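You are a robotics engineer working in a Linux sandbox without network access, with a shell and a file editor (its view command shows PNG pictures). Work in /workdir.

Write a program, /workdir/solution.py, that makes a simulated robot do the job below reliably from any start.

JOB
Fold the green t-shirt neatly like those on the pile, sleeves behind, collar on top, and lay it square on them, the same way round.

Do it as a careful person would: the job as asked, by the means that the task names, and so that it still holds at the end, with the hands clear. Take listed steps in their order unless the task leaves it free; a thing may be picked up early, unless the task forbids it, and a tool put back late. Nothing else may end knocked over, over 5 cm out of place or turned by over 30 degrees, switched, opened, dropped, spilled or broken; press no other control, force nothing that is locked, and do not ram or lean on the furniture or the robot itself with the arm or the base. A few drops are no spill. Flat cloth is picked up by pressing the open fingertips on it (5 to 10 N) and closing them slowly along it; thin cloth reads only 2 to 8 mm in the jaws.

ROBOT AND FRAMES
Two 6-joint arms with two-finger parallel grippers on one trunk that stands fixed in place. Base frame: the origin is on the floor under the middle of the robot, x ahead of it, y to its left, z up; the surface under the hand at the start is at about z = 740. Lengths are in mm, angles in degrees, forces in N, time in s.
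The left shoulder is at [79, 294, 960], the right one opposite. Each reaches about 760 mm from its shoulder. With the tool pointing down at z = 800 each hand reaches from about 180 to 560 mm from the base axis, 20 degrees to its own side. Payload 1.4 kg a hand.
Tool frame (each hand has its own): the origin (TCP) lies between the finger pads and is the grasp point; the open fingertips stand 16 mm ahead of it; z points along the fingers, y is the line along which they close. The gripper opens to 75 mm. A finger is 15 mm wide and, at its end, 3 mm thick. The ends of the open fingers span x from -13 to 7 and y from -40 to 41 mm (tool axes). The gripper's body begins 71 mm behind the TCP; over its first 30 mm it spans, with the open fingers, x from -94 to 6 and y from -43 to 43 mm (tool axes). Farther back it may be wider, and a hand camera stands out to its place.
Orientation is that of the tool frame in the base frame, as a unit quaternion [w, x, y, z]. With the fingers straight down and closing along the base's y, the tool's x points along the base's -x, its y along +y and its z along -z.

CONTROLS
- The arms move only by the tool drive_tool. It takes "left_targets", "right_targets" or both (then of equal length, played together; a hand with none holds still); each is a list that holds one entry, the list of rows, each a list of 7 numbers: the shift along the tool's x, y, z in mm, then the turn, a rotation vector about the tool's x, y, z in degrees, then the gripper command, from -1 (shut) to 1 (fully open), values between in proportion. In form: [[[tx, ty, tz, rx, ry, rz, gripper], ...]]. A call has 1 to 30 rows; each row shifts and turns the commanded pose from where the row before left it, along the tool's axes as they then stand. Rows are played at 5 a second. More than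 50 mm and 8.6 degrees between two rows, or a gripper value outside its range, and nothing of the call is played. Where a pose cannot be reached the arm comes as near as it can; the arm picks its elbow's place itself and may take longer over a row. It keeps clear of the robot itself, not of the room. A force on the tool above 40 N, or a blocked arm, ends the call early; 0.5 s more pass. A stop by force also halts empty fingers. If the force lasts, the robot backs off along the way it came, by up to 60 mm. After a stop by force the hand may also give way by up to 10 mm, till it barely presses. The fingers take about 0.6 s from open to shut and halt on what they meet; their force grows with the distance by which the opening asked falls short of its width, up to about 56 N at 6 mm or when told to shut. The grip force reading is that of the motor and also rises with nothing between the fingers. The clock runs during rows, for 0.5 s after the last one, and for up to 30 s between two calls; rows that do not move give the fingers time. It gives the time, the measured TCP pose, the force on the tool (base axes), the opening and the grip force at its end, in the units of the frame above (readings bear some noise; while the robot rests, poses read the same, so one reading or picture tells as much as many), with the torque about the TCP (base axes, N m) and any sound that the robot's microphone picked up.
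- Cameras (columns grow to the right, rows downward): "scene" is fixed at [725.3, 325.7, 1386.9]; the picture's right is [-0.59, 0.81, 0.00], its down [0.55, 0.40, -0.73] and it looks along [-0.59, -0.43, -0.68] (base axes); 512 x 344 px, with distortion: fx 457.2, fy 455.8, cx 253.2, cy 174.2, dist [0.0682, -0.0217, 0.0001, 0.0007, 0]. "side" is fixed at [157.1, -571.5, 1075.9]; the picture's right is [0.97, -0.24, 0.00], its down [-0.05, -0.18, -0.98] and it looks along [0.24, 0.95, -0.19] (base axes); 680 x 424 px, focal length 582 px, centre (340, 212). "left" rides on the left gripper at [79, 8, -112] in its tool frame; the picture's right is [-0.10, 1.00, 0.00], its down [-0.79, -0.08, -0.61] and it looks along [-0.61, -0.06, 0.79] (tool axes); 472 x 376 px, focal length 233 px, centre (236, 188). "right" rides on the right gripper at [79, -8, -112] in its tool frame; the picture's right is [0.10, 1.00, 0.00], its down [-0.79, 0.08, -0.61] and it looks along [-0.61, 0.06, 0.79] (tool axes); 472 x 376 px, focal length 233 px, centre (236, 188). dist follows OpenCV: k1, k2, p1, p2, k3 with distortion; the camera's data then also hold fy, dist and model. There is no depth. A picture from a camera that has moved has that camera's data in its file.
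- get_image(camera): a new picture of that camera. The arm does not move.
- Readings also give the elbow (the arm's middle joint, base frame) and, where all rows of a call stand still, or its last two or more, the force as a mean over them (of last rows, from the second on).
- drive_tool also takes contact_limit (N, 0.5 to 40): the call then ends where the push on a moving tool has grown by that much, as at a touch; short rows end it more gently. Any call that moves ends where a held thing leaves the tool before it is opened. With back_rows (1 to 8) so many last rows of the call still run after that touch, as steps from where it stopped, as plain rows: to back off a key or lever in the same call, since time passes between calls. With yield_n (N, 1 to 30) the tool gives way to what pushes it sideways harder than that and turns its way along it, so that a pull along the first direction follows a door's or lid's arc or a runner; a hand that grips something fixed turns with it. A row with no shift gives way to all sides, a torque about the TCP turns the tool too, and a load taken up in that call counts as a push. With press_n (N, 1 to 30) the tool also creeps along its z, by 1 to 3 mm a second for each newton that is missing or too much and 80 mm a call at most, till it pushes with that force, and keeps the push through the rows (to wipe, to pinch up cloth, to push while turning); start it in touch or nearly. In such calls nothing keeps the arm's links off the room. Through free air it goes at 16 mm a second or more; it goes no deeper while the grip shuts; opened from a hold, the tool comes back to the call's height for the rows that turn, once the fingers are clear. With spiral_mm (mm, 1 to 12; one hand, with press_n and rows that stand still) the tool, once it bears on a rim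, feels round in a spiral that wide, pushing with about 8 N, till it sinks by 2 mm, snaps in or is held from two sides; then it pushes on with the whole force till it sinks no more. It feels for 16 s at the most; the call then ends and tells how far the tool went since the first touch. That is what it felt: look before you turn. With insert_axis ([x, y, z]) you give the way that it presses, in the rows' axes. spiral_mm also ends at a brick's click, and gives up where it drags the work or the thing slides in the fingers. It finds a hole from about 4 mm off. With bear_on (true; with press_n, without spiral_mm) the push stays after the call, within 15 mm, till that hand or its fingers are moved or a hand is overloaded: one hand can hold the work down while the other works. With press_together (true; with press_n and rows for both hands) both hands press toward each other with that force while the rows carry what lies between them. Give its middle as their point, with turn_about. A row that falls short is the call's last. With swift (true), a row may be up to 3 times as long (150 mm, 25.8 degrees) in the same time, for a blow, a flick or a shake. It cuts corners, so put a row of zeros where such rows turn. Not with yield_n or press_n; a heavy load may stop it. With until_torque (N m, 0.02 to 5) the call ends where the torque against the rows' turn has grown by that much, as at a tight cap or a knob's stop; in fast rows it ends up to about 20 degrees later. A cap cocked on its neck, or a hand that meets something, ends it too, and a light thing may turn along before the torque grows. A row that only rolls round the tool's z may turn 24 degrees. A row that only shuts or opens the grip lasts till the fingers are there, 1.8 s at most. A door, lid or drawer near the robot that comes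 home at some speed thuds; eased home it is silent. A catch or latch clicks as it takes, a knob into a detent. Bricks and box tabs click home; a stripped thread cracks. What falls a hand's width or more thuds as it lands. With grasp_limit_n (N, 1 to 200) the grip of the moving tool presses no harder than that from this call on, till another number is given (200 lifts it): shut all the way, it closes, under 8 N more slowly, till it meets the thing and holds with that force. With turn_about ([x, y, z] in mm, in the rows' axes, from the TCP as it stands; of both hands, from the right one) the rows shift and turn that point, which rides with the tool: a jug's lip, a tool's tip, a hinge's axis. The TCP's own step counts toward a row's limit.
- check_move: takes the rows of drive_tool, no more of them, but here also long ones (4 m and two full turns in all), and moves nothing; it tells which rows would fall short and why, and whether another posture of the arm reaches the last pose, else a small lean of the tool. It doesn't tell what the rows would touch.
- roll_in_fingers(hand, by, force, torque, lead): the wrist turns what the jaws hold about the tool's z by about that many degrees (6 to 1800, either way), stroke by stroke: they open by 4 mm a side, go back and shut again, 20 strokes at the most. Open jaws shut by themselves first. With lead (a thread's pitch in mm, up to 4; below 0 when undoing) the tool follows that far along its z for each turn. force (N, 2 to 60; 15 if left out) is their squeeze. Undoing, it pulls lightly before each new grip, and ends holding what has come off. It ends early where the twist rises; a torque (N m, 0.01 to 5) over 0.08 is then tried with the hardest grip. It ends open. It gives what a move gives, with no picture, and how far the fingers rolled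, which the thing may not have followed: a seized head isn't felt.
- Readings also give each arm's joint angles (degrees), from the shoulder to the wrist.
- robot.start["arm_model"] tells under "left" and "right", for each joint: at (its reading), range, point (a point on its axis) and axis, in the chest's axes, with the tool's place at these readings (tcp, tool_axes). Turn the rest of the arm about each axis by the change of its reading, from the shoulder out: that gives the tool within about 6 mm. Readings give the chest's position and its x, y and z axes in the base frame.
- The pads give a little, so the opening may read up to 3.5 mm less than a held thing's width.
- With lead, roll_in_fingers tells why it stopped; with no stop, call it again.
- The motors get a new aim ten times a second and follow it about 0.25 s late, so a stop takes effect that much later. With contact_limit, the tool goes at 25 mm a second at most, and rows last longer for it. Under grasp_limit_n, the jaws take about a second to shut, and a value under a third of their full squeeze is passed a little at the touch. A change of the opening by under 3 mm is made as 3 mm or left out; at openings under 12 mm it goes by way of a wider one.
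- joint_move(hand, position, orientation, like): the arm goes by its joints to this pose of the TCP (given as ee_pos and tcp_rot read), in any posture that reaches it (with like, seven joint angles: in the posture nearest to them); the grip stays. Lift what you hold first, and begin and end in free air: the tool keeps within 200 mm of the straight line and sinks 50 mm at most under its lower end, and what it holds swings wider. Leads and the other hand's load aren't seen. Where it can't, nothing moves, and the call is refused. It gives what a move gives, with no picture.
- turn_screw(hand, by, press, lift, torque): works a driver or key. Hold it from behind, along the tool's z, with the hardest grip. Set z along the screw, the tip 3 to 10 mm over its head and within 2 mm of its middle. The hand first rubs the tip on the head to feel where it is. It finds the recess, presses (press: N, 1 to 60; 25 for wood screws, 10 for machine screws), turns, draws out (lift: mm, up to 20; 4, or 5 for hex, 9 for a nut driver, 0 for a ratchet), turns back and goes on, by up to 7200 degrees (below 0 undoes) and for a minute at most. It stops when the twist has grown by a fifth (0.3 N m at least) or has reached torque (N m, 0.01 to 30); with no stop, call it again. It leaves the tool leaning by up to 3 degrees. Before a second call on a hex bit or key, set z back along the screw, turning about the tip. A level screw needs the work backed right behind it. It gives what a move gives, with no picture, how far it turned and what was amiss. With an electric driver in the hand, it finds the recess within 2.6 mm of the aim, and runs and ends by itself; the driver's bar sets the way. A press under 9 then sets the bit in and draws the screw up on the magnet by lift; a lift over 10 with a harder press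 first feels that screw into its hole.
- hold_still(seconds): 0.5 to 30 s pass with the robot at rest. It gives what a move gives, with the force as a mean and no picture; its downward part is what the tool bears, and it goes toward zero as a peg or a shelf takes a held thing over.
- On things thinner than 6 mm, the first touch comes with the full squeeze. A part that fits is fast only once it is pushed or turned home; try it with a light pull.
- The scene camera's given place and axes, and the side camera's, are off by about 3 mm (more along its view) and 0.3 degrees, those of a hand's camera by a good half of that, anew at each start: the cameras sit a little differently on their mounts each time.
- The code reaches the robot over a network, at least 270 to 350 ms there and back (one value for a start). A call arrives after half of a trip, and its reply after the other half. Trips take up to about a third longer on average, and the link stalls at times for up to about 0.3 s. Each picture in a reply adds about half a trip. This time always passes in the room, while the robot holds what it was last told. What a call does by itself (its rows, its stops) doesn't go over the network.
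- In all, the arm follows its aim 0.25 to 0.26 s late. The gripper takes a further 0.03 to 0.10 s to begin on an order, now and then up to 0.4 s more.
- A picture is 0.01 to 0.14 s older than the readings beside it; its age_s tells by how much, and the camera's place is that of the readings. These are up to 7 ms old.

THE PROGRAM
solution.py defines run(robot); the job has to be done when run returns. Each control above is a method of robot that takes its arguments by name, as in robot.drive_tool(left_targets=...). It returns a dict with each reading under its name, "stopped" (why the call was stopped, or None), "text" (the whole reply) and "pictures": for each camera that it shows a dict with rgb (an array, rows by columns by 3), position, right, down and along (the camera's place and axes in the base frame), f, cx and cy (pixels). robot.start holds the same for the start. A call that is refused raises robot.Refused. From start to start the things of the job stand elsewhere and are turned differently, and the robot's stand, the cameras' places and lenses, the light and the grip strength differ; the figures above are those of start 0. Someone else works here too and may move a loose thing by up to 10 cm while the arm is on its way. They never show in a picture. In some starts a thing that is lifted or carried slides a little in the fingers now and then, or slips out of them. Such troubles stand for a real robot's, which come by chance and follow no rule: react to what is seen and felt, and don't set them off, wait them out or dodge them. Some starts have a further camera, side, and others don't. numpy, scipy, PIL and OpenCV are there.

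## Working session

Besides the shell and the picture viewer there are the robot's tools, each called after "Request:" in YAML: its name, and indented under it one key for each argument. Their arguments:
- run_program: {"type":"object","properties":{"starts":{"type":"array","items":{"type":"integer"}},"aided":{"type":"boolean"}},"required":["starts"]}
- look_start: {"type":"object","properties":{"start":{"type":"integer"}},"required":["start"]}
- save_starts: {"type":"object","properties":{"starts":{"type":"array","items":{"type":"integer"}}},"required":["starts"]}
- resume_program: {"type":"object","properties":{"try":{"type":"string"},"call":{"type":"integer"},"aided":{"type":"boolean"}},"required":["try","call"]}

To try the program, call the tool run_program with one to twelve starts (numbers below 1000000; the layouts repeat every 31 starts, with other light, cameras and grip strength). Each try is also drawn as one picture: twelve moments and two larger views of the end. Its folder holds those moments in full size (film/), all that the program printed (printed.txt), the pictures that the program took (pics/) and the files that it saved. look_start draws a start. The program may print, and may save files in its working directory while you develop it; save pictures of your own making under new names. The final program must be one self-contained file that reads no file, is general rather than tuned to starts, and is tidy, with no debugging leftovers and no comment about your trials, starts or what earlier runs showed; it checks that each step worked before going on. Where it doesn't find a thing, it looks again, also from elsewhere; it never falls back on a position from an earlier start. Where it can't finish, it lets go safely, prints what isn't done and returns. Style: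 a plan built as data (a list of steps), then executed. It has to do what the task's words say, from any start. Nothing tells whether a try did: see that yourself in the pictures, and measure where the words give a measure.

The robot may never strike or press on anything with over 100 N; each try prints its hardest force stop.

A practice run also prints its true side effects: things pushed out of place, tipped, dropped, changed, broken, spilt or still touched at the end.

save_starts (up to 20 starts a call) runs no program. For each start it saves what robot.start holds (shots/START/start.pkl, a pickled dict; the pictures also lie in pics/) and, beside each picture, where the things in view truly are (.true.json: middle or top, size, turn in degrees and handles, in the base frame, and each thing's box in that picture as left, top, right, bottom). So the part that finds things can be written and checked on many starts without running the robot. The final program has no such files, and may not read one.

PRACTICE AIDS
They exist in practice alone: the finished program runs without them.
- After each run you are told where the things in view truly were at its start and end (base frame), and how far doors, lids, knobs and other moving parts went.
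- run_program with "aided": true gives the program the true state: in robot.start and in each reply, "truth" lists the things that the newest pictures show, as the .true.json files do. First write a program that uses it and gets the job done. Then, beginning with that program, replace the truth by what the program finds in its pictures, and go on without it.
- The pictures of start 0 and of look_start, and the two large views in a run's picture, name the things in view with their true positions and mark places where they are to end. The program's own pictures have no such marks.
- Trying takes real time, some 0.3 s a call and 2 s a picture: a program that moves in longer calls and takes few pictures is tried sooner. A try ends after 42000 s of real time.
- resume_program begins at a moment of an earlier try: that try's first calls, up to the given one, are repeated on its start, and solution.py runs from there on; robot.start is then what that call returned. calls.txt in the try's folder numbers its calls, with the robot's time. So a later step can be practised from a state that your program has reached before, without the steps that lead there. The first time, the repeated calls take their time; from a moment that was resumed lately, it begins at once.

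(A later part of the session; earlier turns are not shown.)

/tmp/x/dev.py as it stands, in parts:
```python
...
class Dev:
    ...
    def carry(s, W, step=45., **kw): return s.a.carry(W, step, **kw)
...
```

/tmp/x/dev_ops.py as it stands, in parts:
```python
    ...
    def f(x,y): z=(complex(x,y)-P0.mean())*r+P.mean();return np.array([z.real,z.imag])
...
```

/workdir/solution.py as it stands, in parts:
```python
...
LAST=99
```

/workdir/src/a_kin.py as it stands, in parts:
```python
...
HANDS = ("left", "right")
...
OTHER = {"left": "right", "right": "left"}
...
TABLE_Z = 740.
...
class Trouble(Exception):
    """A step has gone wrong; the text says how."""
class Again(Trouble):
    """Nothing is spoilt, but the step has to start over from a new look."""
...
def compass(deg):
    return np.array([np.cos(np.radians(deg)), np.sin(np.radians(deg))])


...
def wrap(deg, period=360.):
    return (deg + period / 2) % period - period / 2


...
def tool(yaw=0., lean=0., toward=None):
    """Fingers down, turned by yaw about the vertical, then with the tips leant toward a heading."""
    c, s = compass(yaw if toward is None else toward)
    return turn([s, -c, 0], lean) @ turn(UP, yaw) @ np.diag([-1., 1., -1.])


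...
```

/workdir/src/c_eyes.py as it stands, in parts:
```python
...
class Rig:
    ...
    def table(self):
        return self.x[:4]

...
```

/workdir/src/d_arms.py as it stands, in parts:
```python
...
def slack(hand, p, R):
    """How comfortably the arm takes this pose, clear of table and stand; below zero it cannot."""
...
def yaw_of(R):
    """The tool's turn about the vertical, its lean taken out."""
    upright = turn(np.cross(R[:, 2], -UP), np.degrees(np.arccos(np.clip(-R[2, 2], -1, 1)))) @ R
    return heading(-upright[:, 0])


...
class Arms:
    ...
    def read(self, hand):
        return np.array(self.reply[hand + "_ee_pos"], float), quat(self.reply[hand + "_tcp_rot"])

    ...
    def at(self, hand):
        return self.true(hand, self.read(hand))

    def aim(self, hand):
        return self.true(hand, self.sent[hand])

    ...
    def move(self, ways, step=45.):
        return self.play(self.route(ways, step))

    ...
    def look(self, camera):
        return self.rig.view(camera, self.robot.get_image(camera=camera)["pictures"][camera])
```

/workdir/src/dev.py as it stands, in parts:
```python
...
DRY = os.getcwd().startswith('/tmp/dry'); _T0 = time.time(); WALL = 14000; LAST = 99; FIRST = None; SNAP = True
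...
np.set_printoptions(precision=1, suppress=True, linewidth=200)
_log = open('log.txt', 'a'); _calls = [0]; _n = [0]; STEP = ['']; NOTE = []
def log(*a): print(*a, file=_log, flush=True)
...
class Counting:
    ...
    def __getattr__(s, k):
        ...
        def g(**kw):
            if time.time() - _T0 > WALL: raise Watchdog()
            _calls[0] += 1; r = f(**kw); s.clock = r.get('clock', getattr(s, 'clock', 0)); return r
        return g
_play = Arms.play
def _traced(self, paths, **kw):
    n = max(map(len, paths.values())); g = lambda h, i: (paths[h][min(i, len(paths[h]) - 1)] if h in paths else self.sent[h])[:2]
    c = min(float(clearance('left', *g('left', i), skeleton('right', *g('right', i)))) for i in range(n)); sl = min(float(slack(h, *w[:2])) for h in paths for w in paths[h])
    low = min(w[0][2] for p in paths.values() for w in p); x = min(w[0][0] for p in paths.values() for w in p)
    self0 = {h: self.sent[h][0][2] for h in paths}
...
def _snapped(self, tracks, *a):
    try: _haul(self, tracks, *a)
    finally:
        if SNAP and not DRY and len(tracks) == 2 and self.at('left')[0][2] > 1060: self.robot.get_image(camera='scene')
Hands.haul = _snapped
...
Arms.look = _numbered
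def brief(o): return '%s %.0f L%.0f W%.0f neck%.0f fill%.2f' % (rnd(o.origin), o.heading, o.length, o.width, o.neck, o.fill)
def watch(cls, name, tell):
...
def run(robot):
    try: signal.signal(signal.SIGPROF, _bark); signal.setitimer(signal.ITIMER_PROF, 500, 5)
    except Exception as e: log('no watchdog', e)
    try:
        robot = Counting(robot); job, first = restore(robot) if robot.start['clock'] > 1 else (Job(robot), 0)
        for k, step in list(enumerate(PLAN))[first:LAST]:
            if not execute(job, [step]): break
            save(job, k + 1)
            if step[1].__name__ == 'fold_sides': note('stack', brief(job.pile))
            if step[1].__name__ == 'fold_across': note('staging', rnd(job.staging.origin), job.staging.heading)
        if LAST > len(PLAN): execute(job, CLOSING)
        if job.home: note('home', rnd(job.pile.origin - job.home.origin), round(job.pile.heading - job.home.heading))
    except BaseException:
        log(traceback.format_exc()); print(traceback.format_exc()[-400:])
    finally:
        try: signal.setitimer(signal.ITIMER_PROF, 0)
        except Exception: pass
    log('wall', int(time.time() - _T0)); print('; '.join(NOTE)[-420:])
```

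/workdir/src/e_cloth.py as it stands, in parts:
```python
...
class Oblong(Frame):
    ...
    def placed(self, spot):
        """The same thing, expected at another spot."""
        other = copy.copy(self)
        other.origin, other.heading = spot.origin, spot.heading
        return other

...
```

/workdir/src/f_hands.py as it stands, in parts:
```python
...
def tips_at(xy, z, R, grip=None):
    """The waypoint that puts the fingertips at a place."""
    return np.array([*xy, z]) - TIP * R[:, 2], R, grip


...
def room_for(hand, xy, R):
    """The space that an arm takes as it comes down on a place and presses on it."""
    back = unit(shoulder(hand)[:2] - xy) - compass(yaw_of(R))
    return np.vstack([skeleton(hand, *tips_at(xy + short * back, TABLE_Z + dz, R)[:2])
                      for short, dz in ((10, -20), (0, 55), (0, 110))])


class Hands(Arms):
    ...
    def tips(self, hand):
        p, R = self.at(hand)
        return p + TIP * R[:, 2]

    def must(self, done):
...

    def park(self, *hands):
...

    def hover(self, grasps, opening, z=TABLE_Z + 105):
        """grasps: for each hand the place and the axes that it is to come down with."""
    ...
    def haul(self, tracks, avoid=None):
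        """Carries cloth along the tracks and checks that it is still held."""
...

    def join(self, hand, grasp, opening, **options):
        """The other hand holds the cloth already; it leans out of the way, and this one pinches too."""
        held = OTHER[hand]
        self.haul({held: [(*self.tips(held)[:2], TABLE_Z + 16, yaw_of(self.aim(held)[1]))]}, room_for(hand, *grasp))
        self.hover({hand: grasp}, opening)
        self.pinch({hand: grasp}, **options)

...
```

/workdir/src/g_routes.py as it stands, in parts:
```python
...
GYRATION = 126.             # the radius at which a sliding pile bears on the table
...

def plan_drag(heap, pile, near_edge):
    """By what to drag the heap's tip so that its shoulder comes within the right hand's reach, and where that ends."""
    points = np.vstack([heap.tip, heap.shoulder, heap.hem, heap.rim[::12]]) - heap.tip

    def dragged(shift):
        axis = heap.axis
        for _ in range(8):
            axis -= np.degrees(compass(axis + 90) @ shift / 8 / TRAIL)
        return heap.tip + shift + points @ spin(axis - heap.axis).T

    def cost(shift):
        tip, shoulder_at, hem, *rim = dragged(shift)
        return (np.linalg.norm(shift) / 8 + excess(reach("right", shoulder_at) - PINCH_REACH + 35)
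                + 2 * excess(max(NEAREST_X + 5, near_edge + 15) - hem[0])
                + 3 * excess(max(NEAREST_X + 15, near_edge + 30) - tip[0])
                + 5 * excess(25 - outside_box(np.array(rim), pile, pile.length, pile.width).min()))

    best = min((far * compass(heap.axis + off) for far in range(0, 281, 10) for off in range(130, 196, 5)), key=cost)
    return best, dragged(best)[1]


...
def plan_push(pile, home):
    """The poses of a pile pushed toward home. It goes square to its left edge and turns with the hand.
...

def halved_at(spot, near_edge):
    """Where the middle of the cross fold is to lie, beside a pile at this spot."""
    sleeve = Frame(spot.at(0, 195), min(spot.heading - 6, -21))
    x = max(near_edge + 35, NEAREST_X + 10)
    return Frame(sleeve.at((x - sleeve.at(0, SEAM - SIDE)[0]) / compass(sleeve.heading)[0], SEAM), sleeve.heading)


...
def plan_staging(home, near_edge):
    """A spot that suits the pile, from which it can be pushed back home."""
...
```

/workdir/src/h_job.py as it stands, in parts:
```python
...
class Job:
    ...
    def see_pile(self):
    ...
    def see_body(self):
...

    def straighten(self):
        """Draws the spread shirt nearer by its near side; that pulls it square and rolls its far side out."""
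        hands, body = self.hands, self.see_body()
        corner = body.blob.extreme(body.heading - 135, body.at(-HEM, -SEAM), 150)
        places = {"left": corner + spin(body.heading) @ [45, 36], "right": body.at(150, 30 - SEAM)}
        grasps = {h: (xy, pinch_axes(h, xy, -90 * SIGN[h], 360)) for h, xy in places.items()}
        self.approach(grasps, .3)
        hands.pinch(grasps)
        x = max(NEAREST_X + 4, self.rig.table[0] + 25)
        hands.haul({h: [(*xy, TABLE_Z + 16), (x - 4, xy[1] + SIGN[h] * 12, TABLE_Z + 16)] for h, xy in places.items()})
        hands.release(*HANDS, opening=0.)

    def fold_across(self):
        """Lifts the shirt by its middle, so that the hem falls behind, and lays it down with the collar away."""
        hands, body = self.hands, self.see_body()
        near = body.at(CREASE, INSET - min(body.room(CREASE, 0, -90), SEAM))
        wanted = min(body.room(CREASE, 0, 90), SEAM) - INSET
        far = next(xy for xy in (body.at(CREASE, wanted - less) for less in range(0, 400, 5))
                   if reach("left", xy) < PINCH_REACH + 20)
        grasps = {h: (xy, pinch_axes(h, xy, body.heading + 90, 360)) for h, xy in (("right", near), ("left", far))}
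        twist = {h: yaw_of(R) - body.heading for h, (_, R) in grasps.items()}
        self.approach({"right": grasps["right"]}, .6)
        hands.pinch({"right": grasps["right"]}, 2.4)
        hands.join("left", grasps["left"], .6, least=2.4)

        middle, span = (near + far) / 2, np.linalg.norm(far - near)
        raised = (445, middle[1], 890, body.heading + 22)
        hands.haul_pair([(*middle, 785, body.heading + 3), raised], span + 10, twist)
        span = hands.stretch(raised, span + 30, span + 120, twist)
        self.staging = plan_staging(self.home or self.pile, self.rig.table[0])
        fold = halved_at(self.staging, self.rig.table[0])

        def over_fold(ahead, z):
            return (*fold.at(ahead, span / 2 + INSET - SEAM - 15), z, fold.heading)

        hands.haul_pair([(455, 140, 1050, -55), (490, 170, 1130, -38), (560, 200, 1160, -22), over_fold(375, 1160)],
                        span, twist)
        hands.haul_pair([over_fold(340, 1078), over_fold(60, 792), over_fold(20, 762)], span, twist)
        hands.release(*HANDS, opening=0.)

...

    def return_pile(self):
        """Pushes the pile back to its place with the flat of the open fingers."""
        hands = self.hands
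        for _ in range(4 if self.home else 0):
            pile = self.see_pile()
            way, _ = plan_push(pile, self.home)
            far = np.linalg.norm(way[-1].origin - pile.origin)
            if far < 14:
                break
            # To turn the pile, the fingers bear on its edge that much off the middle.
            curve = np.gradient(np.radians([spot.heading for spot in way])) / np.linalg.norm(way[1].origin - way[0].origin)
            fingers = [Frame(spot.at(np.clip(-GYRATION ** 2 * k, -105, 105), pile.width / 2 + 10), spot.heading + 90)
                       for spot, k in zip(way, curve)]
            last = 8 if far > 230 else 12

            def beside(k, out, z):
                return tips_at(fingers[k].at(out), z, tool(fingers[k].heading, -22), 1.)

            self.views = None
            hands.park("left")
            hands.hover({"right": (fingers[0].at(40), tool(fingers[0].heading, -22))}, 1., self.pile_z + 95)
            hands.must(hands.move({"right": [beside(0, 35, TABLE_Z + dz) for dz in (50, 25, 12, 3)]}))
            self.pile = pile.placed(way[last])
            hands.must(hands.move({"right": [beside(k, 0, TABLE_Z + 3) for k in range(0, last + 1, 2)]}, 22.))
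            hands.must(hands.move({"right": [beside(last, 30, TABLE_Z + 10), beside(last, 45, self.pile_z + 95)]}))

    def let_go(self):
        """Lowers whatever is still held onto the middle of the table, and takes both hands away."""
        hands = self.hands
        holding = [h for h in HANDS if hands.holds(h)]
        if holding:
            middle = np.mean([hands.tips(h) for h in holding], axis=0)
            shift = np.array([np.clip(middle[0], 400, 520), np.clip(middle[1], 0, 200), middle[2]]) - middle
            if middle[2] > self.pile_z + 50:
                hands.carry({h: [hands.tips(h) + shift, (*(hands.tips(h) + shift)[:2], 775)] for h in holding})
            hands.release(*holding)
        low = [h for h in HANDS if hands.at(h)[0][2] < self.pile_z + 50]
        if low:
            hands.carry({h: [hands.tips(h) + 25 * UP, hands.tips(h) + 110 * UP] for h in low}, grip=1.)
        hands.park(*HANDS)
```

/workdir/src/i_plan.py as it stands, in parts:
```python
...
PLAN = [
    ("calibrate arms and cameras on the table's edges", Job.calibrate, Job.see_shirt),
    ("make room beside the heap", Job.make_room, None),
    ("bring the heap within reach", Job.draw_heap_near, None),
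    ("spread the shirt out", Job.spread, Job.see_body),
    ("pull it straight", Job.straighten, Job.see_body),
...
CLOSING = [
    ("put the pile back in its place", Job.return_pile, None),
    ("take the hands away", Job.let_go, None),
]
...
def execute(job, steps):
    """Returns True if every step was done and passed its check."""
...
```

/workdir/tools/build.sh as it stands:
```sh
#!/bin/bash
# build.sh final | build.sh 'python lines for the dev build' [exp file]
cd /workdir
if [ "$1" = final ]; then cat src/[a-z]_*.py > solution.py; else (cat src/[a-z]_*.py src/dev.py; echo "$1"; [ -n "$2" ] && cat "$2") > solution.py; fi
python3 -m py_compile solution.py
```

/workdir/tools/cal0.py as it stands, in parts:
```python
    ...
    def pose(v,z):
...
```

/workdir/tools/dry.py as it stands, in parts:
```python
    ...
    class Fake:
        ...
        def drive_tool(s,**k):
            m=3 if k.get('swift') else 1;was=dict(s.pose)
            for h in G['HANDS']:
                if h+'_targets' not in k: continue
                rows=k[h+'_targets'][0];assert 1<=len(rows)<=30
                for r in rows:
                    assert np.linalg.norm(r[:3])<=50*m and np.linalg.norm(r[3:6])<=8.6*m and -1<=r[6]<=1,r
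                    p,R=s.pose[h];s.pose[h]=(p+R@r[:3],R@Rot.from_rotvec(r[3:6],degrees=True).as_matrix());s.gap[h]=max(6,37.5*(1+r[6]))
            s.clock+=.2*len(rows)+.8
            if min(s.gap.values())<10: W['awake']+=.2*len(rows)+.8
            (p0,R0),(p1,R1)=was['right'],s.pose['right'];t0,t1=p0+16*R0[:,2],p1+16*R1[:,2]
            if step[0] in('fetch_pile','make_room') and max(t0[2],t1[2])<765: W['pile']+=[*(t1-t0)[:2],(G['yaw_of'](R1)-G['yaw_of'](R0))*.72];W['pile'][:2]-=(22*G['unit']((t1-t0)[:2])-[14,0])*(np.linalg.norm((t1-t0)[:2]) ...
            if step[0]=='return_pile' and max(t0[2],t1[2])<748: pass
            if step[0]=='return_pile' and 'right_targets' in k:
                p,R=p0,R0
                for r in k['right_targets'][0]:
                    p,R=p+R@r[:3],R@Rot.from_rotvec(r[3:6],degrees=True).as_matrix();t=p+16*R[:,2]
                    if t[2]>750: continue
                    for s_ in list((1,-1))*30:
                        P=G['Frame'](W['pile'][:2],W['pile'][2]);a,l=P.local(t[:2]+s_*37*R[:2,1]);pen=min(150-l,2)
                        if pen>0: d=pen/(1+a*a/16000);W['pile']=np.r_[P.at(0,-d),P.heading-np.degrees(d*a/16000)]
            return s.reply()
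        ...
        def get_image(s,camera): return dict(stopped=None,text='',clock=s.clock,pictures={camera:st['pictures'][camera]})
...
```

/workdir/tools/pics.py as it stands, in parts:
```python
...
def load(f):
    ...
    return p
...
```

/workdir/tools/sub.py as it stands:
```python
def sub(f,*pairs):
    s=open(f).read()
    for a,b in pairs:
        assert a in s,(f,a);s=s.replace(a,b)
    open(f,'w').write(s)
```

View /workdir/v/a.png

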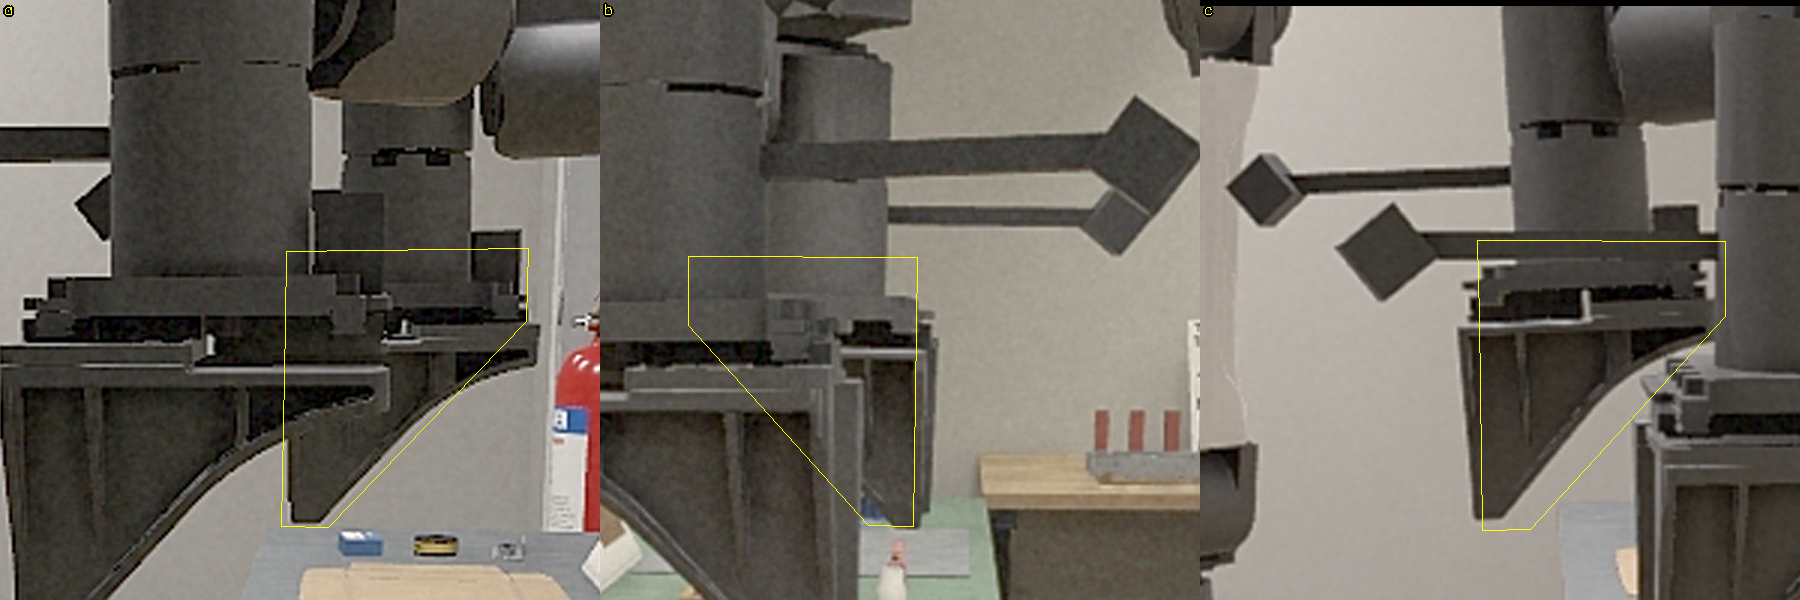

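```bash
cd /workdir && python3 - <<'E'
import sys,re;sys.path.insert(0,'tools')
from sub import sub
sub('src/f_hands.py',
('''        self.haul({held: [(*self.tips(held)[:2], TABLE_Z + 16, yaw_of(self.aim(held)[1]))]}, room_for(hand, *grasp))
''','''        self.haul({held: [(*self.tips(held)[:2], TABLE_Z + dz, yaw_of(self.aim(held)[1])) for dz in (10, 13, 16)]},
                  room_for(hand, *grasp))
'''))
s=open('src/h_job.py').read()
a=s.index('    def return_pile(self):');b=s.index('    def let_go(self):')
s=s[:a]+'''    def return_pile(self):
        """Pushes the pile back to its place with the open fingers, in stages with a look after each."""
        hands = self.hands
        for _ in range(5 if self.home else 0):
            pile = self.see_pile()
            way = plan_push(pile, self.home)[0]
            far = np.linalg.norm(way[-1].origin - pile.origin)
            if far < 14:
                break
            hand, stations = plan_fingers(way[:9] if far > 230 else way, pile.width)

            def beside(k, out, z):
                xy, R = stations[k]
                return tips_at(xy + out * compass(way[k].heading + 90), z, R, 1.)

            last, self.views = len(stations) - 1, None
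            hands.park(OTHER[hand])
            hands.hover({hand: (stations[0][0] + 35 * compass(pile.heading + 90), stations[0][1])}, 1., self.pile_z + 95)
            hands.must(hands.move({hand: [beside(0, 32, PUSH_Z + dz) for dz in (47, 22, 9, 0)]}))
            self.pile = pile.placed(way[last])
            hands.must(hands.move({hand: [beside(k, 0, PUSH_Z) for k in range(last + 1)]}, 30.))
            hands.must(hands.move({hand: [beside(last, 30, PUSH_Z + 7)]}))
            hands.must(hands.carry({hand: [(*hands.tips(hand)[:2], self.pile_z + 95)]}))

    def see_home(self):
        if self.home:
            pile = self.see_pile()
            if np.linalg.norm(pile.origin - self.home.origin) > 45 or abs(wrap(pile.heading - self.home.heading)) > 27:
                raise Again("the pile stands off its place")

'''+s[b:]
s=s.replace('''        self.staging = plan_staging(self.home or self.pile, self.rig.table[0])
        fold = halved_at(self.staging, self.rig.table[0])

''','\n').replace('''        hands, body = self.hands, self.see_body()
        near = body.at(''','''        hands, body = self.hands, self.see_body()
        self.staging = plan_staging(self.home or self.pile, self.rig.table[0])
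        fold = halved_at(self.staging, self.rig.table[0])
        near = body.at(''')
open('src/h_job.py','w').write(s)
sub('src/i_plan.py',('Job.return_pile, None','Job.return_pile, Job.see_home'))
sub('src/g_routes.py',
('''

def plan_drag(''','''PUSH_Z = TABLE_Z + 4        # the fingertips push the lowest shirt of the pile
# Ways to hold the open fingers upright against the pile's left edge: hand, yaw against the pile's heading, lean.
PUSHERS = [("right", 90, -22), ("right", 90, -10), ("left", -90, 46)]


def plan_drag('''),
('''def halved_at(''','''def plan_fingers(way, width):
    """The hand that can push the pile farthest along its way, with the place and axes of its fingers at each pose.
    To turn the pile, they bear on its edge off the middle."""
    curve = np.gradient(np.radians([spot.heading for spot in way])) / np.linalg.norm(way[1].origin - way[0].origin)
    options = []
    for nearer in (0, 20, 40, 70):
        for hand, yaw, lean in PUSHERS:
            stations = []
            for spot, ahead in zip(way, np.clip(-GYRATION ** 2 * curve - nearer, -110, 110)):
                R = tool(spot.heading + yaw, lean)
                if min(slack(hand, *tips_at(spot.at(ahead, width / 2 + out), z, R)[:2])
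                       for out, z in ((10, PUSH_Z), (42, PUSH_Z), (42, PUSH_Z + 47))) < 2:
                    break
                stations.append((spot.at(ahead, width / 2 + 10), R))
            options.append((len(stations) * (1 - nearer / 80), hand, stations))
    _, hand, stations = max(options, key=lambda option: option[0])
    if len(stations) < 2:
        raise Trouble("neither hand reaches the pile's edge")
    return hand, stations


def halved_at('''))
sub('src/dev.py',
('''            _calls[0] += 1; r = f(**kw); s.clock = r.get('clock', getattr(s, 'clock', 0)); return r''',
'''            _calls[0] += 1; r = f(**kw); s.clock = r.get('clock', getattr(s, 'clock', 0))
            if k == 'get_image':
                for t in r.get('truth') or []:
                    key = t['name'] + ('' if 'own_corners' in t else str(round(t['centre'][2] / 20)))
                    if TRUTH.get(key) != {a: b for a, b in t.items() if a != 'box'}: TRUTH[key] = {a: b for a, b in t.items() if a != 'box'}; open('truth.txt', 'a').write(repr((_calls[0], STEP[0], key, TRUTH[key])) + '\\n')
            return r'''),
('''NOTE = []''','''NOTE = []; TRUTH = {}'''),
('''        if SNAP and not DRY and len(tracks) == 2 and self.at('left')[0][2] > 1060: self.robot.get_image(camera='scene')''',
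'''        if SNAP and not DRY and len(tracks) == 2 and (self.at('left')[0][2] > 1060 or STEP[0] == 'fold_sides' and self.at('left')[0][1] < -150):
            for cam in ('scene', 'side')[:1 + (STEP[0] == 'fold_sides')]:
                try: cv2.imwrite('snap%03d_%s_%s.png' % (_calls[0], STEP[0], cam), np.asarray(self.robot.get_image(camera=cam)['pictures'][cam]['rgb'])[..., 2::-1])
                except self.robot.Refused: pass'''),
('''def brief(o)''','''def inspect(job, tag):
    h, p = job.hands, job.pile
    for name, xy, yaw, z in (('L', p.at(-20, 265), p.heading - 90, 800), ('R', p.at(-20, -265), p.heading + 90, 800), ('T', p.at(-75, 0), p.heading, 1040)):
        for hand in ('left', 'right') if name == 'L' and xy[1] > -60 else ('right',):
            R = next((R for R in (tool(yaw, l) for l in (0, 10, -10, 20)) if min(slack(hand, *tips_at(xy, z + dz, R)[:2]) for dz in (0, 100)) > 0), None)
            if R is None: continue
            h.park(*HANDS); h.hover({hand: (xy, R)}, 1., max(z, 900)); h.move({hand: [tips_at(xy, z, R)]}); v = h.look(hand); h.move({hand: [tips_at(xy, max(z, 900), R)]})
            if not DRY: cv2.imwrite('insp_%s_%s.png' % (tag, name), v.rgb[..., ::-1])
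            break
    h.park(*HANDS)
def brief(o)'''),
('''            if not execute(job, [step]): break
''','''            ok = execute(job, [step])
            if step[1].__name__ == 'fold_sides' and job.half is None: inspect(job, 'a')
            if not ok: break
'''),
('''        if LAST > len(PLAN): execute(job, CLOSING)
''','''        if LAST > len(PLAN):
            execute(job, CLOSING)
            if job.home: inspect(job, 'b')
'''))
sub('tools/dry.py',("""            if step[0]=='return_pile' and 'right_targets' in k:
                p,R=p0,R0
                for r in k['right_targets'][0]:""","""            for h in [h for h in G['HANDS'] if step[0]=='return_pile' and h+'_targets' in k]:
                p,R=was[h]
                for r in k[h+'_targets'][0]:"""))
E
tools/build.sh 'LAST=99'; (python3 tools/dry.py $(seq 0 15) > /tmp/d1.txt 2>&1 &  python3 tools/dry.py $(seq 16 30) > /tmp/d2.txt 2>&1; wait); cat /tmp/d1.txt /tmp/d2.txt | cut -c1-320
```

```text
0 sim 304 awake 110 cpu 12 [] staging [490, -190] -10.0;   home [-2, -2] 0
1 sim 313 awake 109 cpu 12 [] staging [440, -160] -10.0;   home [0, -3] 1
2 sim 336 awake 109 cpu 12 [] staging [470, -190] -10.0;   home [-1, -2] -1
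3 sim 314 awake 109 cpu 11 [] staging [440, -170] -10.0;   home [-1, -3] 1
4 sim 312 awake 109 cpu 10 [] staging [440, -160] -10.0;   home [1, -3] 1
5 sim 305 awake 110 cpu 12 [] staging [500, -190] -10.0;   home [7, -5] 2
6 sim 314 awake 109 cpu 10 [] staging [470, -180] -10.0;   home [0, -3] 1
7 sim 291 awake 100 cpu 10 [] staging [480, -190] -10.0;   home [-1, -3] 0
8 sim 291 awake 100 cpu 13 [] staging [440, -180] -10.0;   home [0, -3] 1
9 sim 293 awake 99 cpu 10 [] staging [450, -160] -10.0;   home [-3, -3] 0
10 sim 302 awake 109 cpu 11 [] staging [490, -180] -10.0;   home [1, 10] 2
11 sim 337 awake 110 cpu 11 [] staging [480, -190] -10.0;   home [-1, -3] 0
12 sim 305 awake 100 cpu 11 [] staging [500, -180] -10.0;   home [4, 9] 10
13 sim 315 awake 110 cpu 12 [] staging [470, -200] -10.0;   home [-2, -3] 0
14 sim 313 awake 110 cpu 12 [] staging [450, -210] -10.0;   home [6, -4] 2
15 sim 271 awake 101 cpu 8 ['spread:c58 LOWX 227'] staging [450, -210] -10.0;   home [-3, -7] -2
16 sim 293 awake 100 cpu 11 [] Not done: put the pile back in its place; take the hands away (neither hand reaches the pile's edge).
  staging [440, -210] -10.0;   return_pile Trouble neither hand reaches the pile's edge; home [-10, 28] -3
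17 sim 329 awake 110 cpu 13 [] staging [500, -180] -10.0;   home [-2, -3] 2
18 sim 305 awake 111 cpu 11 [] staging [500, -190] -10.0;   home [1, -3] 0
19 sim 313 awake 109 cpu 12 [] staging [440, -160] -10.0;   home [23, -5] -5
20 sim 282 awake 100 cpu 11 ['spread:c54 LOWX 213', 'spread:c56 LOWX 213', 'spread:c57 LOWX 213', 'spread:c58 LOWX 209'] staging [500, -180] -10.0;   home [30, 3] 6
21 sim 281 awake 99 cpu 11 [] staging [500, -180] -10.0;   home [15, 1] 8
22 sim 290 awake 99 cpu 11 [] staging [470, -180] -10.0;   home [0, -3] 0
23 sim 330 awake 110 cpu 12 [] staging [510, -180] -10.0;   home [-5, -4] 2
24 sim 315 awake 111 cpu 11 [] staging [470, -170] -10.0;   home [4, -6] 3
25 sim 313 awake 110 cpu 12 [] staging [450, -190] -10.0;   home [-2, -3] -1
26 sim 327 awake 110 cpu 11 [] staging [500, -180] -10.0;   home [12, -4] -5
27 sim 304 awake 109 cpu 12 [] staging [490, -190] -10.0;   home [-6, 14] 12
28 sim 315 awake 100 cpu 11 [] staging [460, -180] -10.0;   home [2, -3] 1
29 sim 314 awake 110 cpu 12 [] staging [470, -200] -10.0;   home [9, 1] 6
30 sim 328 awake 111 cpu 12 [] staging [490, -180] -10.0;   home [2, -3] 1
```

```bash
cd /workdir && python3 - <<'E'
import sys,re;sys.path.insert(0,'tools')
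from sub import sub
sub('src/g_routes.py',
('''("left", -90, 46)]''','''("left", -90, 46), ("right", -90, 46)]'''),
('''    _, hand, stations = max(options, key=lambda option: option[0])
    if len(stations) < 2:
        raise Trouble("neither hand reaches the pile's edge")
    return hand, stations
''','''    return max(options, key=lambda option: option[0])[1:]
'''))
sub('src/h_job.py',('''pile.width)

            def beside''','''pile.width)
            if len(stations) < 2:
                break

            def beside'''))
E
tools/build.sh 'LAST=99'; (python3 tools/dry.py 16 11 26 > /tmp/d1.txt 2>&1 &  python3 tools/dry.py 28 19 23 > /tmp/d2.txt 2>&1; wait); cat /tmp/d1.txt /tmp/d2.txt | cut -c1-320; for n in 16 23; do sed -n '/== return_pile/,/== let_go/p' /tmp/dry/x_start$n/log.txt | grep -v 'n[0-9]* *$' | grep -v ' 1[01][0-9][0-9]\]'| cut -c1-90; done; sed -n '/== fold_sides/,/# span/p' /tmp/dry/x_start14/log.txt | cut -c1-120 | sed -n 8,14p; python3 -c "
import pickle;L=pickle.load(open('layouts.pkl','rb'))
for n in sorted(L): print(n,L[n]['table'].round()[[0,3]],L[n]['pile'].round(), end=' ; ')"
```

```text
16 sim 314 awake 100 cpu 11 [] staging [440, -210] -10.0;   home [0, -5] 0
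11 sim 337 awake 110 cpu 12 [] staging [480, -190] -10.0;   home [-1, -3] 0
26 sim 327 awake 110 cpu 13 [] staging [500, -180] -10.0;   home [12, -4] -5
28 sim 315 awake 100 cpu 11 [] staging [460, -180] -10.0;   home [2, -3] 1
19 sim 313 awake 109 cpu 12 [] staging [440, -160] -10.0;   home [23, -5] -5
23 sim 330 awake 110 cpu 12 [] staging [510, -180] -10.0;   home [-5, -4] 2
== return_pile
pile [442, -209] -9 L347 W276 neck5 fill0.97
c215 243s r0 n11      | l [474, -17, 885] l45 e[0, 0, 0] F[0, 1, 0] g75.0
c216 245s r0 n5      | l [474, -20, 755] l45 e[0, 0, 0] F[0, 1, 0] g75.0
c217 249s r0 n14      | l [406, -248, 755] l46 e[0, 0, 0] F[0, 1, 0] g75.0
c218 250s r0 n1      | l [407, -218, 762] l46 e[0, 0, 0] F[0, 1, 0] g75.0
c219 251s r0 n4      | l [407, -217, 885] l48 e[0, 0, 0] F[0, 1, 0] g75.0
pile [412, -413] -4 L346 W276 neck6 fill0.97
c237 266s r0 n11      | r [393, -222, 889] l21 e[0, 0, 0] F[0, 0, 0] g75.0
c238 268s r0 n5      | r [392, -225, 759] l21 e[0, 0, 0] F[0, 0, 0] g75.0
c239 271s r0 n12      | r [354, -436, 759] l21 e[0, 0, 0] F[0, 0, 0] g75.0
c240 272s r0 n1      | r [346, -407, 766] l21 e[0, 0, 0] F[0, 0, 0] g75.0
c241 274s r0 n4      | r [345, -408, 889] l17 e[0, 0, 0] F[0, 0, 0] g75.0
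pile [429, -579] 15 L346 W276 neck4 fill0.97
c259 288s r0 n6      | r [341, -401, 885] l45 e[0, 0, 0] F[0, 0, 0] g75.0
c260 290s r0 n5      | r [341, -404, 755] l45 e[0, 0, 0] F[0, 0, 0] g75.0
c261 294s r0 n14      | r [349, -469, 755] l46 e[0, 0, 0] F[0, 0, 0] g75.0
c262 295s r0 n1      | r [339, -440, 762] l46 e[0, 0, 0] F[0, 0, 0] g75.0
c263 296s r0 n4      | r [339, -441, 886] l43 e[0, 0, 0] F[0, 0, 0] g75.0
pile [438, -611] 18 L347 W276 neck4 fill0.97
pile [438, -611] 18 L347 W276 neck4 fill0.97
== let_go
== return_pile
pile [512, -180] -10 L347 W276 neck5 fill0.97
c257 280s r0 n11      | l [478, 24, 885] l45 e[0, 0, 0] F[-1, 1, 1] g75.0
c258 282s r0 n5      | l [478, 21, 755] l45 e[0, 0, 0] F[-1, 1, 1] g75.0
c259 284s r0 n10      | l [474, -189, 755] l46 e[0, 0, 0] F[-1, 1, 1] g75.0
c260 285s r0 n1      | l [467, -160, 762] l46 e[0, 0, 0] F[-1, 1, 1] g75.0
c261 287s r0 n4      | l [466, -161, 886] l43 e[0, 0, 0] F[-1, 1, 1] g75.0
pile [522, -347] 12 L348 W276 neck5 fill0.97
c279 302s r0 n12      | r [430, -174, 889] l21 e[0, 0, 0] F[-1, -2, 0] g75.0
c280 303s r0 n5      | r [430, -176, 759] l22 e[0, 0, 0] F[-1, -2, 0] g75.0
c281 307s r0 n14      | r [561, -259, 759] l22 e[0, 0, 0] F[-1, -2, 0] g75.0
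c282 308s r0 n1      | r [554, -229, 766] l22 e[0, 0, 0] F[-1, -2, 0] g75.0
c283 310s r0 n4      | r [553, -231, 889] l17 e[0, 0, 0] F[-1, -2, 0] g75.0
pile [543, -423] 13 L346 W276 neck5 fill0.97
pile [543, -423] 13 L346 W276 neck5 fill0.97
== let_go
c194 197s r0 n3      | l [265, 170, 769] l5 e[0, 0, 0] F[1, 0, 1] g60.0
c195 200s r0 n11      | l [265, 170, 754] l5 e[0, 0, 0] F[1, 0, 1] g6.0
pinched [('left', [264, 170], -20, [0, 0], 6.0)]
c196 202s r0 n7      | l [266, 179, 769] l32 e[0, 0, 0] F[1, 0, 1] g6.0
c197 205s r0 n8      | r [504, 83, 857] l40 e[0, 0, 0] F[0, 0, 1] g75.0
c198 206s r0 n3      | r [504, 83, 769] l39 e[0, 0, 0] F[0, 0, 1] g75.0
c199 209s r0 n11      | r [504, 83, 745] l39 e[0, 0, 0] F[0, 0, 1] g6.0
0 [193. 589.] [ 493. -439.    6.] ; 1 [191. 551.] [ 410. -487.    2.] ; 2 [187. 591.] [ 441. -371.   -8.] ; 3 [175. 542.] [ 420. -440.   13.] ; 4 [143. 502.] [ 433. -474.    9.] ; 5 [135. 600.] [ 467. -442.  -11.] ; 6 [138. 502.] [ 438. -549.   -8.] ; 7 [141. 500.] [ 470. -484.    7.] ; 8 [134. 508.] [ 457. -507.   15.] ; 9 [192. 543.] [ 465. -433.   14.] ; 10 [133. 500.] [ 484. -494.   -8.] ; 11 [239. 450.] [ 461. -612.    1.] ; 12 [140. 546.] [ 485. -416.  -18.] ; 13 [136. 596.] [ 485. -453.   14.] ; 14 [137. 605.] [ 396. -424.  -18.] ; 15 [128. 598.] [ 454. -407.   11.] ; 16 [141. 446.] [ 439. -606.   19.] ; 17 [195. 542.] [ 532. -421.    9.] ; 18 [232. 603.] [ 512. -459.    4.] ; 19 [146. 649.] [ 373. -344. -179.] ; 20 [139. 549.] [ 446. -497.   -4.] ; 21 [147. 496.] [ 461. -454.   -5.] ; 22 [144. 505.] [ 427. -459.  -11.] ; 23 [196. 559.] [ 547. -419.   10.] ; 24 [135. 641.] [ 425. -394.  -17.] ; 25 [192. 544.] [ 447. -454.    6.] ; 26 [191. 442.] [ 447. -633.   -0.] ; 27 [241. 606.] [ 508. -446.  -12.] ; 28 [139. 455.] [ 416. -592.   -2.] ; 29 [142.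 544.] [ 426. -433.  -12.] ; 30 [200. 543.] [ 461. -547.   -3.] ; 
```

Request:
run_program:
  starts: [541,543,546,547,550,551,553,554]
  aided: true

```text
start 541: the program ran to its end; ended at 494 s after 349 calls; force stops 0; side effects: none; picture: runs/036_start541/film.png
truly, at the start (base frame, mm): green t-shirt middle [376.0, 50.0, 761.0], its own corners (two of the hem, then the upper outer ends) [[303.0, 177.0, 741.0], [400.0, 52.0, 745.0], [261.0, 111.0, 744.0], [394.0, 231.0, 741.0]], the middle of its top edge [493.0, 72.0, 741.0], 24% lying open; folded green t-shirt middle [405.0, -431.0, 769.0], turned -106.0 degrees
truly, at the end (base frame, mm): green t-shirt middle [382.0, -394.0, 790.0], its own corners (two of the hem, then the upper outer ends) [[554.0, -378.0, 781.0], [491.0, -476.0, 781.0], [427.0, -365.0, 784.0], [441.0, -421.0, 787.0]], the middle of its top edge [555.0, -447.0, 781.0], 30% lying open; folded green t-shirt middle [385.0, -404.0, 769.0], turned -107.0 degrees; folded green t-shirt middle [388.0, -394.0, 749.0], turned -109.0 degrees
span 560; span 447; staging [450, -210] -10.0; span 286; stack [454, -214] -5 L371 W295 neck-2 fill0.96; home [-8, 24] 4

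start 543: the program ran to its end; ended at 366 s after 246 calls; force stops 1, the hardest at 40 N; side effects: tee pile was pushed out of place; picture: runs/036_start543/film.png
truly, at the start (base frame, mm): green t-shirt middle [411.0, -57.0, 761.0], its own corners (two of the hem, then the upper outer ends) [[284.0, 16.0, 741.0], [431.0, -43.0, 745.0], [281.0, -62.0, 744.0], [336.0, 108.0, 741.0]], the middle of its top edge [501.0, 21.0, 741.0], 24% lying open; folded green t-shirt middle [452.0, -611.0, 769.0], turned -70.0 degrees; folded green t-shirt middle [451.0, -610.0, 749.0], turned -73.0 degrees
truly, at the end (base frame, mm): green t-shirt middle [408.0, -491.0, 790.0], its own corners (two of the hem, then the upper outer ends) [[556.0, -407.0, 782.0], [524.0, -573.0, 792.0], [438.0, -452.0, 784.0], [484.0, -498.0, 780.0]], the middle of its top edge [586.0, -492.0, 781.0], 31% lying open; folded green t-shirt middle [424.0, -499.0, 769.0], turned -86.0 degrees; folded green t-shirt middle [427.0, -488.0, 749.0], turned -88.0 degrees
Not done: put the pile back in its place; take the hands away (a move was stopped: stopped in row 10 (right hand): the force on the tool passed its limit at 40 N (the readings are from after the stop); the commanded pose is now the measured one).
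span 532; span 413; staging [440, -210] -10.0; span 286; stack [449, -209] -8 L367 W301 neck-21 fill0.97; c238 stopped in row 10 (right hand): the force on the tool passed its limit; return_pile Trouble a move was stopped: stopped in row 10 (right hand): the force on the tool passed its limit at 40 N (the readings are from after the stop); the commanded pose is now the measured one; home [-15, 89] -16

start 546: the program ran to its end; ended at 594 s after 428 calls; force stops 0; side effects: none; picture: runs/036_start546/film.png
truly, at the start (base frame, mm): green t-shirt middle [390.0, 89.0, 761.0], its own corners (two of the hem, then the upper outer ends) [[299.0, 203.0, 741.0], [413.0, 95.0, 745.0], [267.0, 132.0, 744.0], [380.0, 270.0, 741.0]], the middle of its top edge [502.0, 128.0, 741.0], 24% lying open; folded green t-shirt middle [379.0, -349.0, 769.0], turned -88.0 degrees; folded green t-shirt middle [384.0, -344.0, 749.0], turned -90.0 degrees
truly, at the end (base frame, mm): green t-shirt middle [322.0, -318.0, 794.0], its own corners (two of the hem, then the upper outer ends) [[408.0, -333.0, 783.0], [445.0, -358.0, 787.0], [372.0, -282.0, 801.0], [398.0, -326.0, 785.0]], the middle of its top edge [508.0, -319.0, 781.0], 29% lying open; folded green t-shirt middle [353.0, -334.0, 769.0], turned -89.0 degrees; folded green t-shirt middle [358.0, -316.0, 749.0], turned -89.0 degrees
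Not done: put the pile back in its place; take the hands away (the pile stands off its place).
span 562; span 408; staging [440, -160] -10.0; span 295; stack [422, -169] -9 L370 W288 neck0 fill0.96; see_home Again the pile stands off its place; see_home Again the pile stands off its place; see_home Again the pile stands off its place; home [-45, 19] 0

start 547: the program ran to its end; ended at 240 s after 166 calls; force stops 0; side effects: none; picture: runs/036_start547/film.png
truly, at the start (base frame, mm): green t-shirt middle [355.0, 61.0, 761.0], its own corners (two of the hem, then the upper outer ends) [[212.0, 91.0, 741.0], [369.0, 81.0, 745.0], [233.0, 16.0, 744.0], [232.0, 195.0, 741.0]], the middle of its top edge [417.0, 163.0, 741.0], 24% lying open
truly, at the end (base frame, mm): green t-shirt middle [531.0, 53.0, 748.0], its own corners (two of the hem, then the upper outer ends) [[758.0, 380.0, 742.0], [348.0, 409.0, 747.0], [325.0, -87.0, 741.0], [628.0, -124.0, 741.0]], the middle of its top edge [541.0, -82.0, 742.0], 70% lying open; folded green t-shirt middle [462.0, -502.0, 769.0], turned -92.0 degrees; folded green t-shirt middle [467.0, -502.0, 749.0], turned -95.0 degrees
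Not done: pull it straight (the fingers did not get hold of the cloth).
span 527; straighten Again the fingers did not get hold of the cloth; straighten Again the fingers did not get hold of the cloth; straighten Again the fingers did not get hold of the cloth

start 550: the program ran to its end; ended at 546 s after 373 calls; force stops 0; side effects: none; picture: runs/036_start550/film.png
truly, at the start (base frame, mm): green t-shirt middle [493.0, 41.0, 761.0], its own corners (two of the hem, then the upper outer ends) [[364.0, 110.0, 741.0], [513.0, 56.0, 745.0], [364.0, 31.0, 744.0], [412.0, 204.0, 741.0]], the middle of its top edge [581.0, 122.0, 741.0], 24% lying open; folded green t-shirt middle [549.0, -432.0, 769.0], turned -80.0 degrees; folded green t-shirt middle [551.0, -419.0, 749.0], turned -82.0 degrees
truly, at the end (base frame, mm): green t-shirt middle [533.0, -392.0, 789.0], its own corners (two of the hem, then the upper outer ends) [[675.0, -278.0, 782.0], [636.0, -462.0, 798.0], [560.0, -386.0, 792.0], [608.0, -375.0, 782.0]], the middle of its top edge [714.0, -375.0, 781.0], 31% lying open; folded green t-shirt middle [547.0, -401.0, 769.0], turned -79.0 degrees; folded green t-shirt middle [546.0, -390.0, 749.0], turned -79.0 degrees
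span 545; span 441; staging [510, -180] -10.0; span 285; stack [532, -184] -14 L363 W310 neck-26 fill0.96; home [7, 32] 1

start 551: the program ran to its end; ended at 504 s after 354 calls; force stops 0; side effects: none; picture: runs/036_start551/film.png
truly, at the start (base frame, mm): green t-shirt middle [347.0, 154.0, 761.0], its own corners (two of the hem, then the upper outer ends) [[214.0, 213.0, 741.0], [365.0, 170.0, 745.0], [219.0, 135.0, 744.0], [255.0, 311.0, 741.0]], the middle of its top edge [429.0, 240.0, 741.0], 24% lying open
truly, at the end (base frame, mm): green t-shirt middle [422.0, -375.0, 791.0], its own corners (two of the hem, then the upper outer ends) [[508.0, -393.0, 791.0], [550.0, -527.0, 781.0], [465.0, -354.0, 797.0], [469.0, -423.0, 780.0]], the middle of its top edge [601.0, -413.0, 783.0], 30% lying open; folded green t-shirt middle [452.0, -387.0, 769.0], turned -98.0 degrees; folded green t-shirt middle [456.0, -387.0, 749.0], turned -101.0 degrees
span 539; span 434; staging [480, -180] -10.0; span 297; stack [464, -183] -9 L366 W293 neck-6 fill0.96; home [2, 14] 8

start 553: the program ran to its end; ended at 422 s after 312 calls; force stops 0; side effects: tee pile was pushed out of place; picture: runs/036_start553/film.png
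truly, at the start (base frame, mm): green t-shirt middle [483.0, -79.0, 761.0], its own corners (two of the hem, then the upper outer ends) [[385.0, 29.0, 741.0], [506.0, -73.0, 745.0], [358.0, -44.0, 744.0], [463.0, 101.0, 741.0]], the middle of its top edge [593.0, -34.0, 741.0], 24% lying open
truly, at the end (base frame, mm): green t-shirt middle [509.0, -210.0, 791.0], its own corners (two of the hem, then the upper outer ends) [[611.0, -222.0, 781.0], [619.0, -348.0, 785.0], [563.0, -198.0, 799.0], [567.0, -228.0, 780.0]], the middle of its top edge [686.0, -252.0, 781.0], 30% lying open; folded green t-shirt middle [521.0, -221.0, 769.0], turned -99.0 degrees; folded green t-shirt middle [525.0, -220.0, 749.0], turned -101.0 degrees
Not done: put the pile back in its place; take the hands away (the pile stands off its place).
span 540; span 403; staging [490, -190] -10.0; span 291; stack [520, -181] -11 L369 W303 neck-17 fill0.96; see_home Again the pile stands off its place; see_home Again the pile stands off its place; see_home Again the pile stands off its place; home [75, 411] -9

start 554: the program ran to its end; ended at 415 s after 312 calls; force stops 0; side effects: tee pile was pushed out of place; picture: runs/036_start554/film.png
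truly, at the start (base frame, mm): green t-shirt middle [459.0, 71.0, 761.0], its own corners (two of the hem, then the upper outer ends) [[354.0, 173.0, 741.0], [481.0, 79.0, 745.0], [332.0, 97.0, 744.0], [426.0, 249.0, 741.0]], the middle of its top edge [565.0, 124.0, 741.0], 24% lying open
truly, at the end (base frame, mm): green t-shirt middle [530.0, -322.0, 791.0], its own corners (two of the hem, then the upper outer ends) [[673.0, -253.0, 781.0], [658.0, -424.0, 785.0], [583.0, -303.0, 785.0], [595.0, -340.0, 780.0]], the middle of its top edge [711.0, -316.0, 781.0], 30% lying open; folded green t-shirt middle [549.0, -326.0, 769.0], turned -84.0 degrees; folded green t-shirt middle [552.0, -316.0, 749.0], turned -87.0 degrees
Not done: put the pile back in its place; take the hands away (the pile stands off its place).
span 539; span 421; staging [490, -190] -10.0; span 290; stack [504, -191] -11 L367 W304 neck-9 fill0.95; see_home Again the pile stands off its place; see_home Again the pile stands off its place; see_home Again the pile stands off its place; home [38, 131] 17
```

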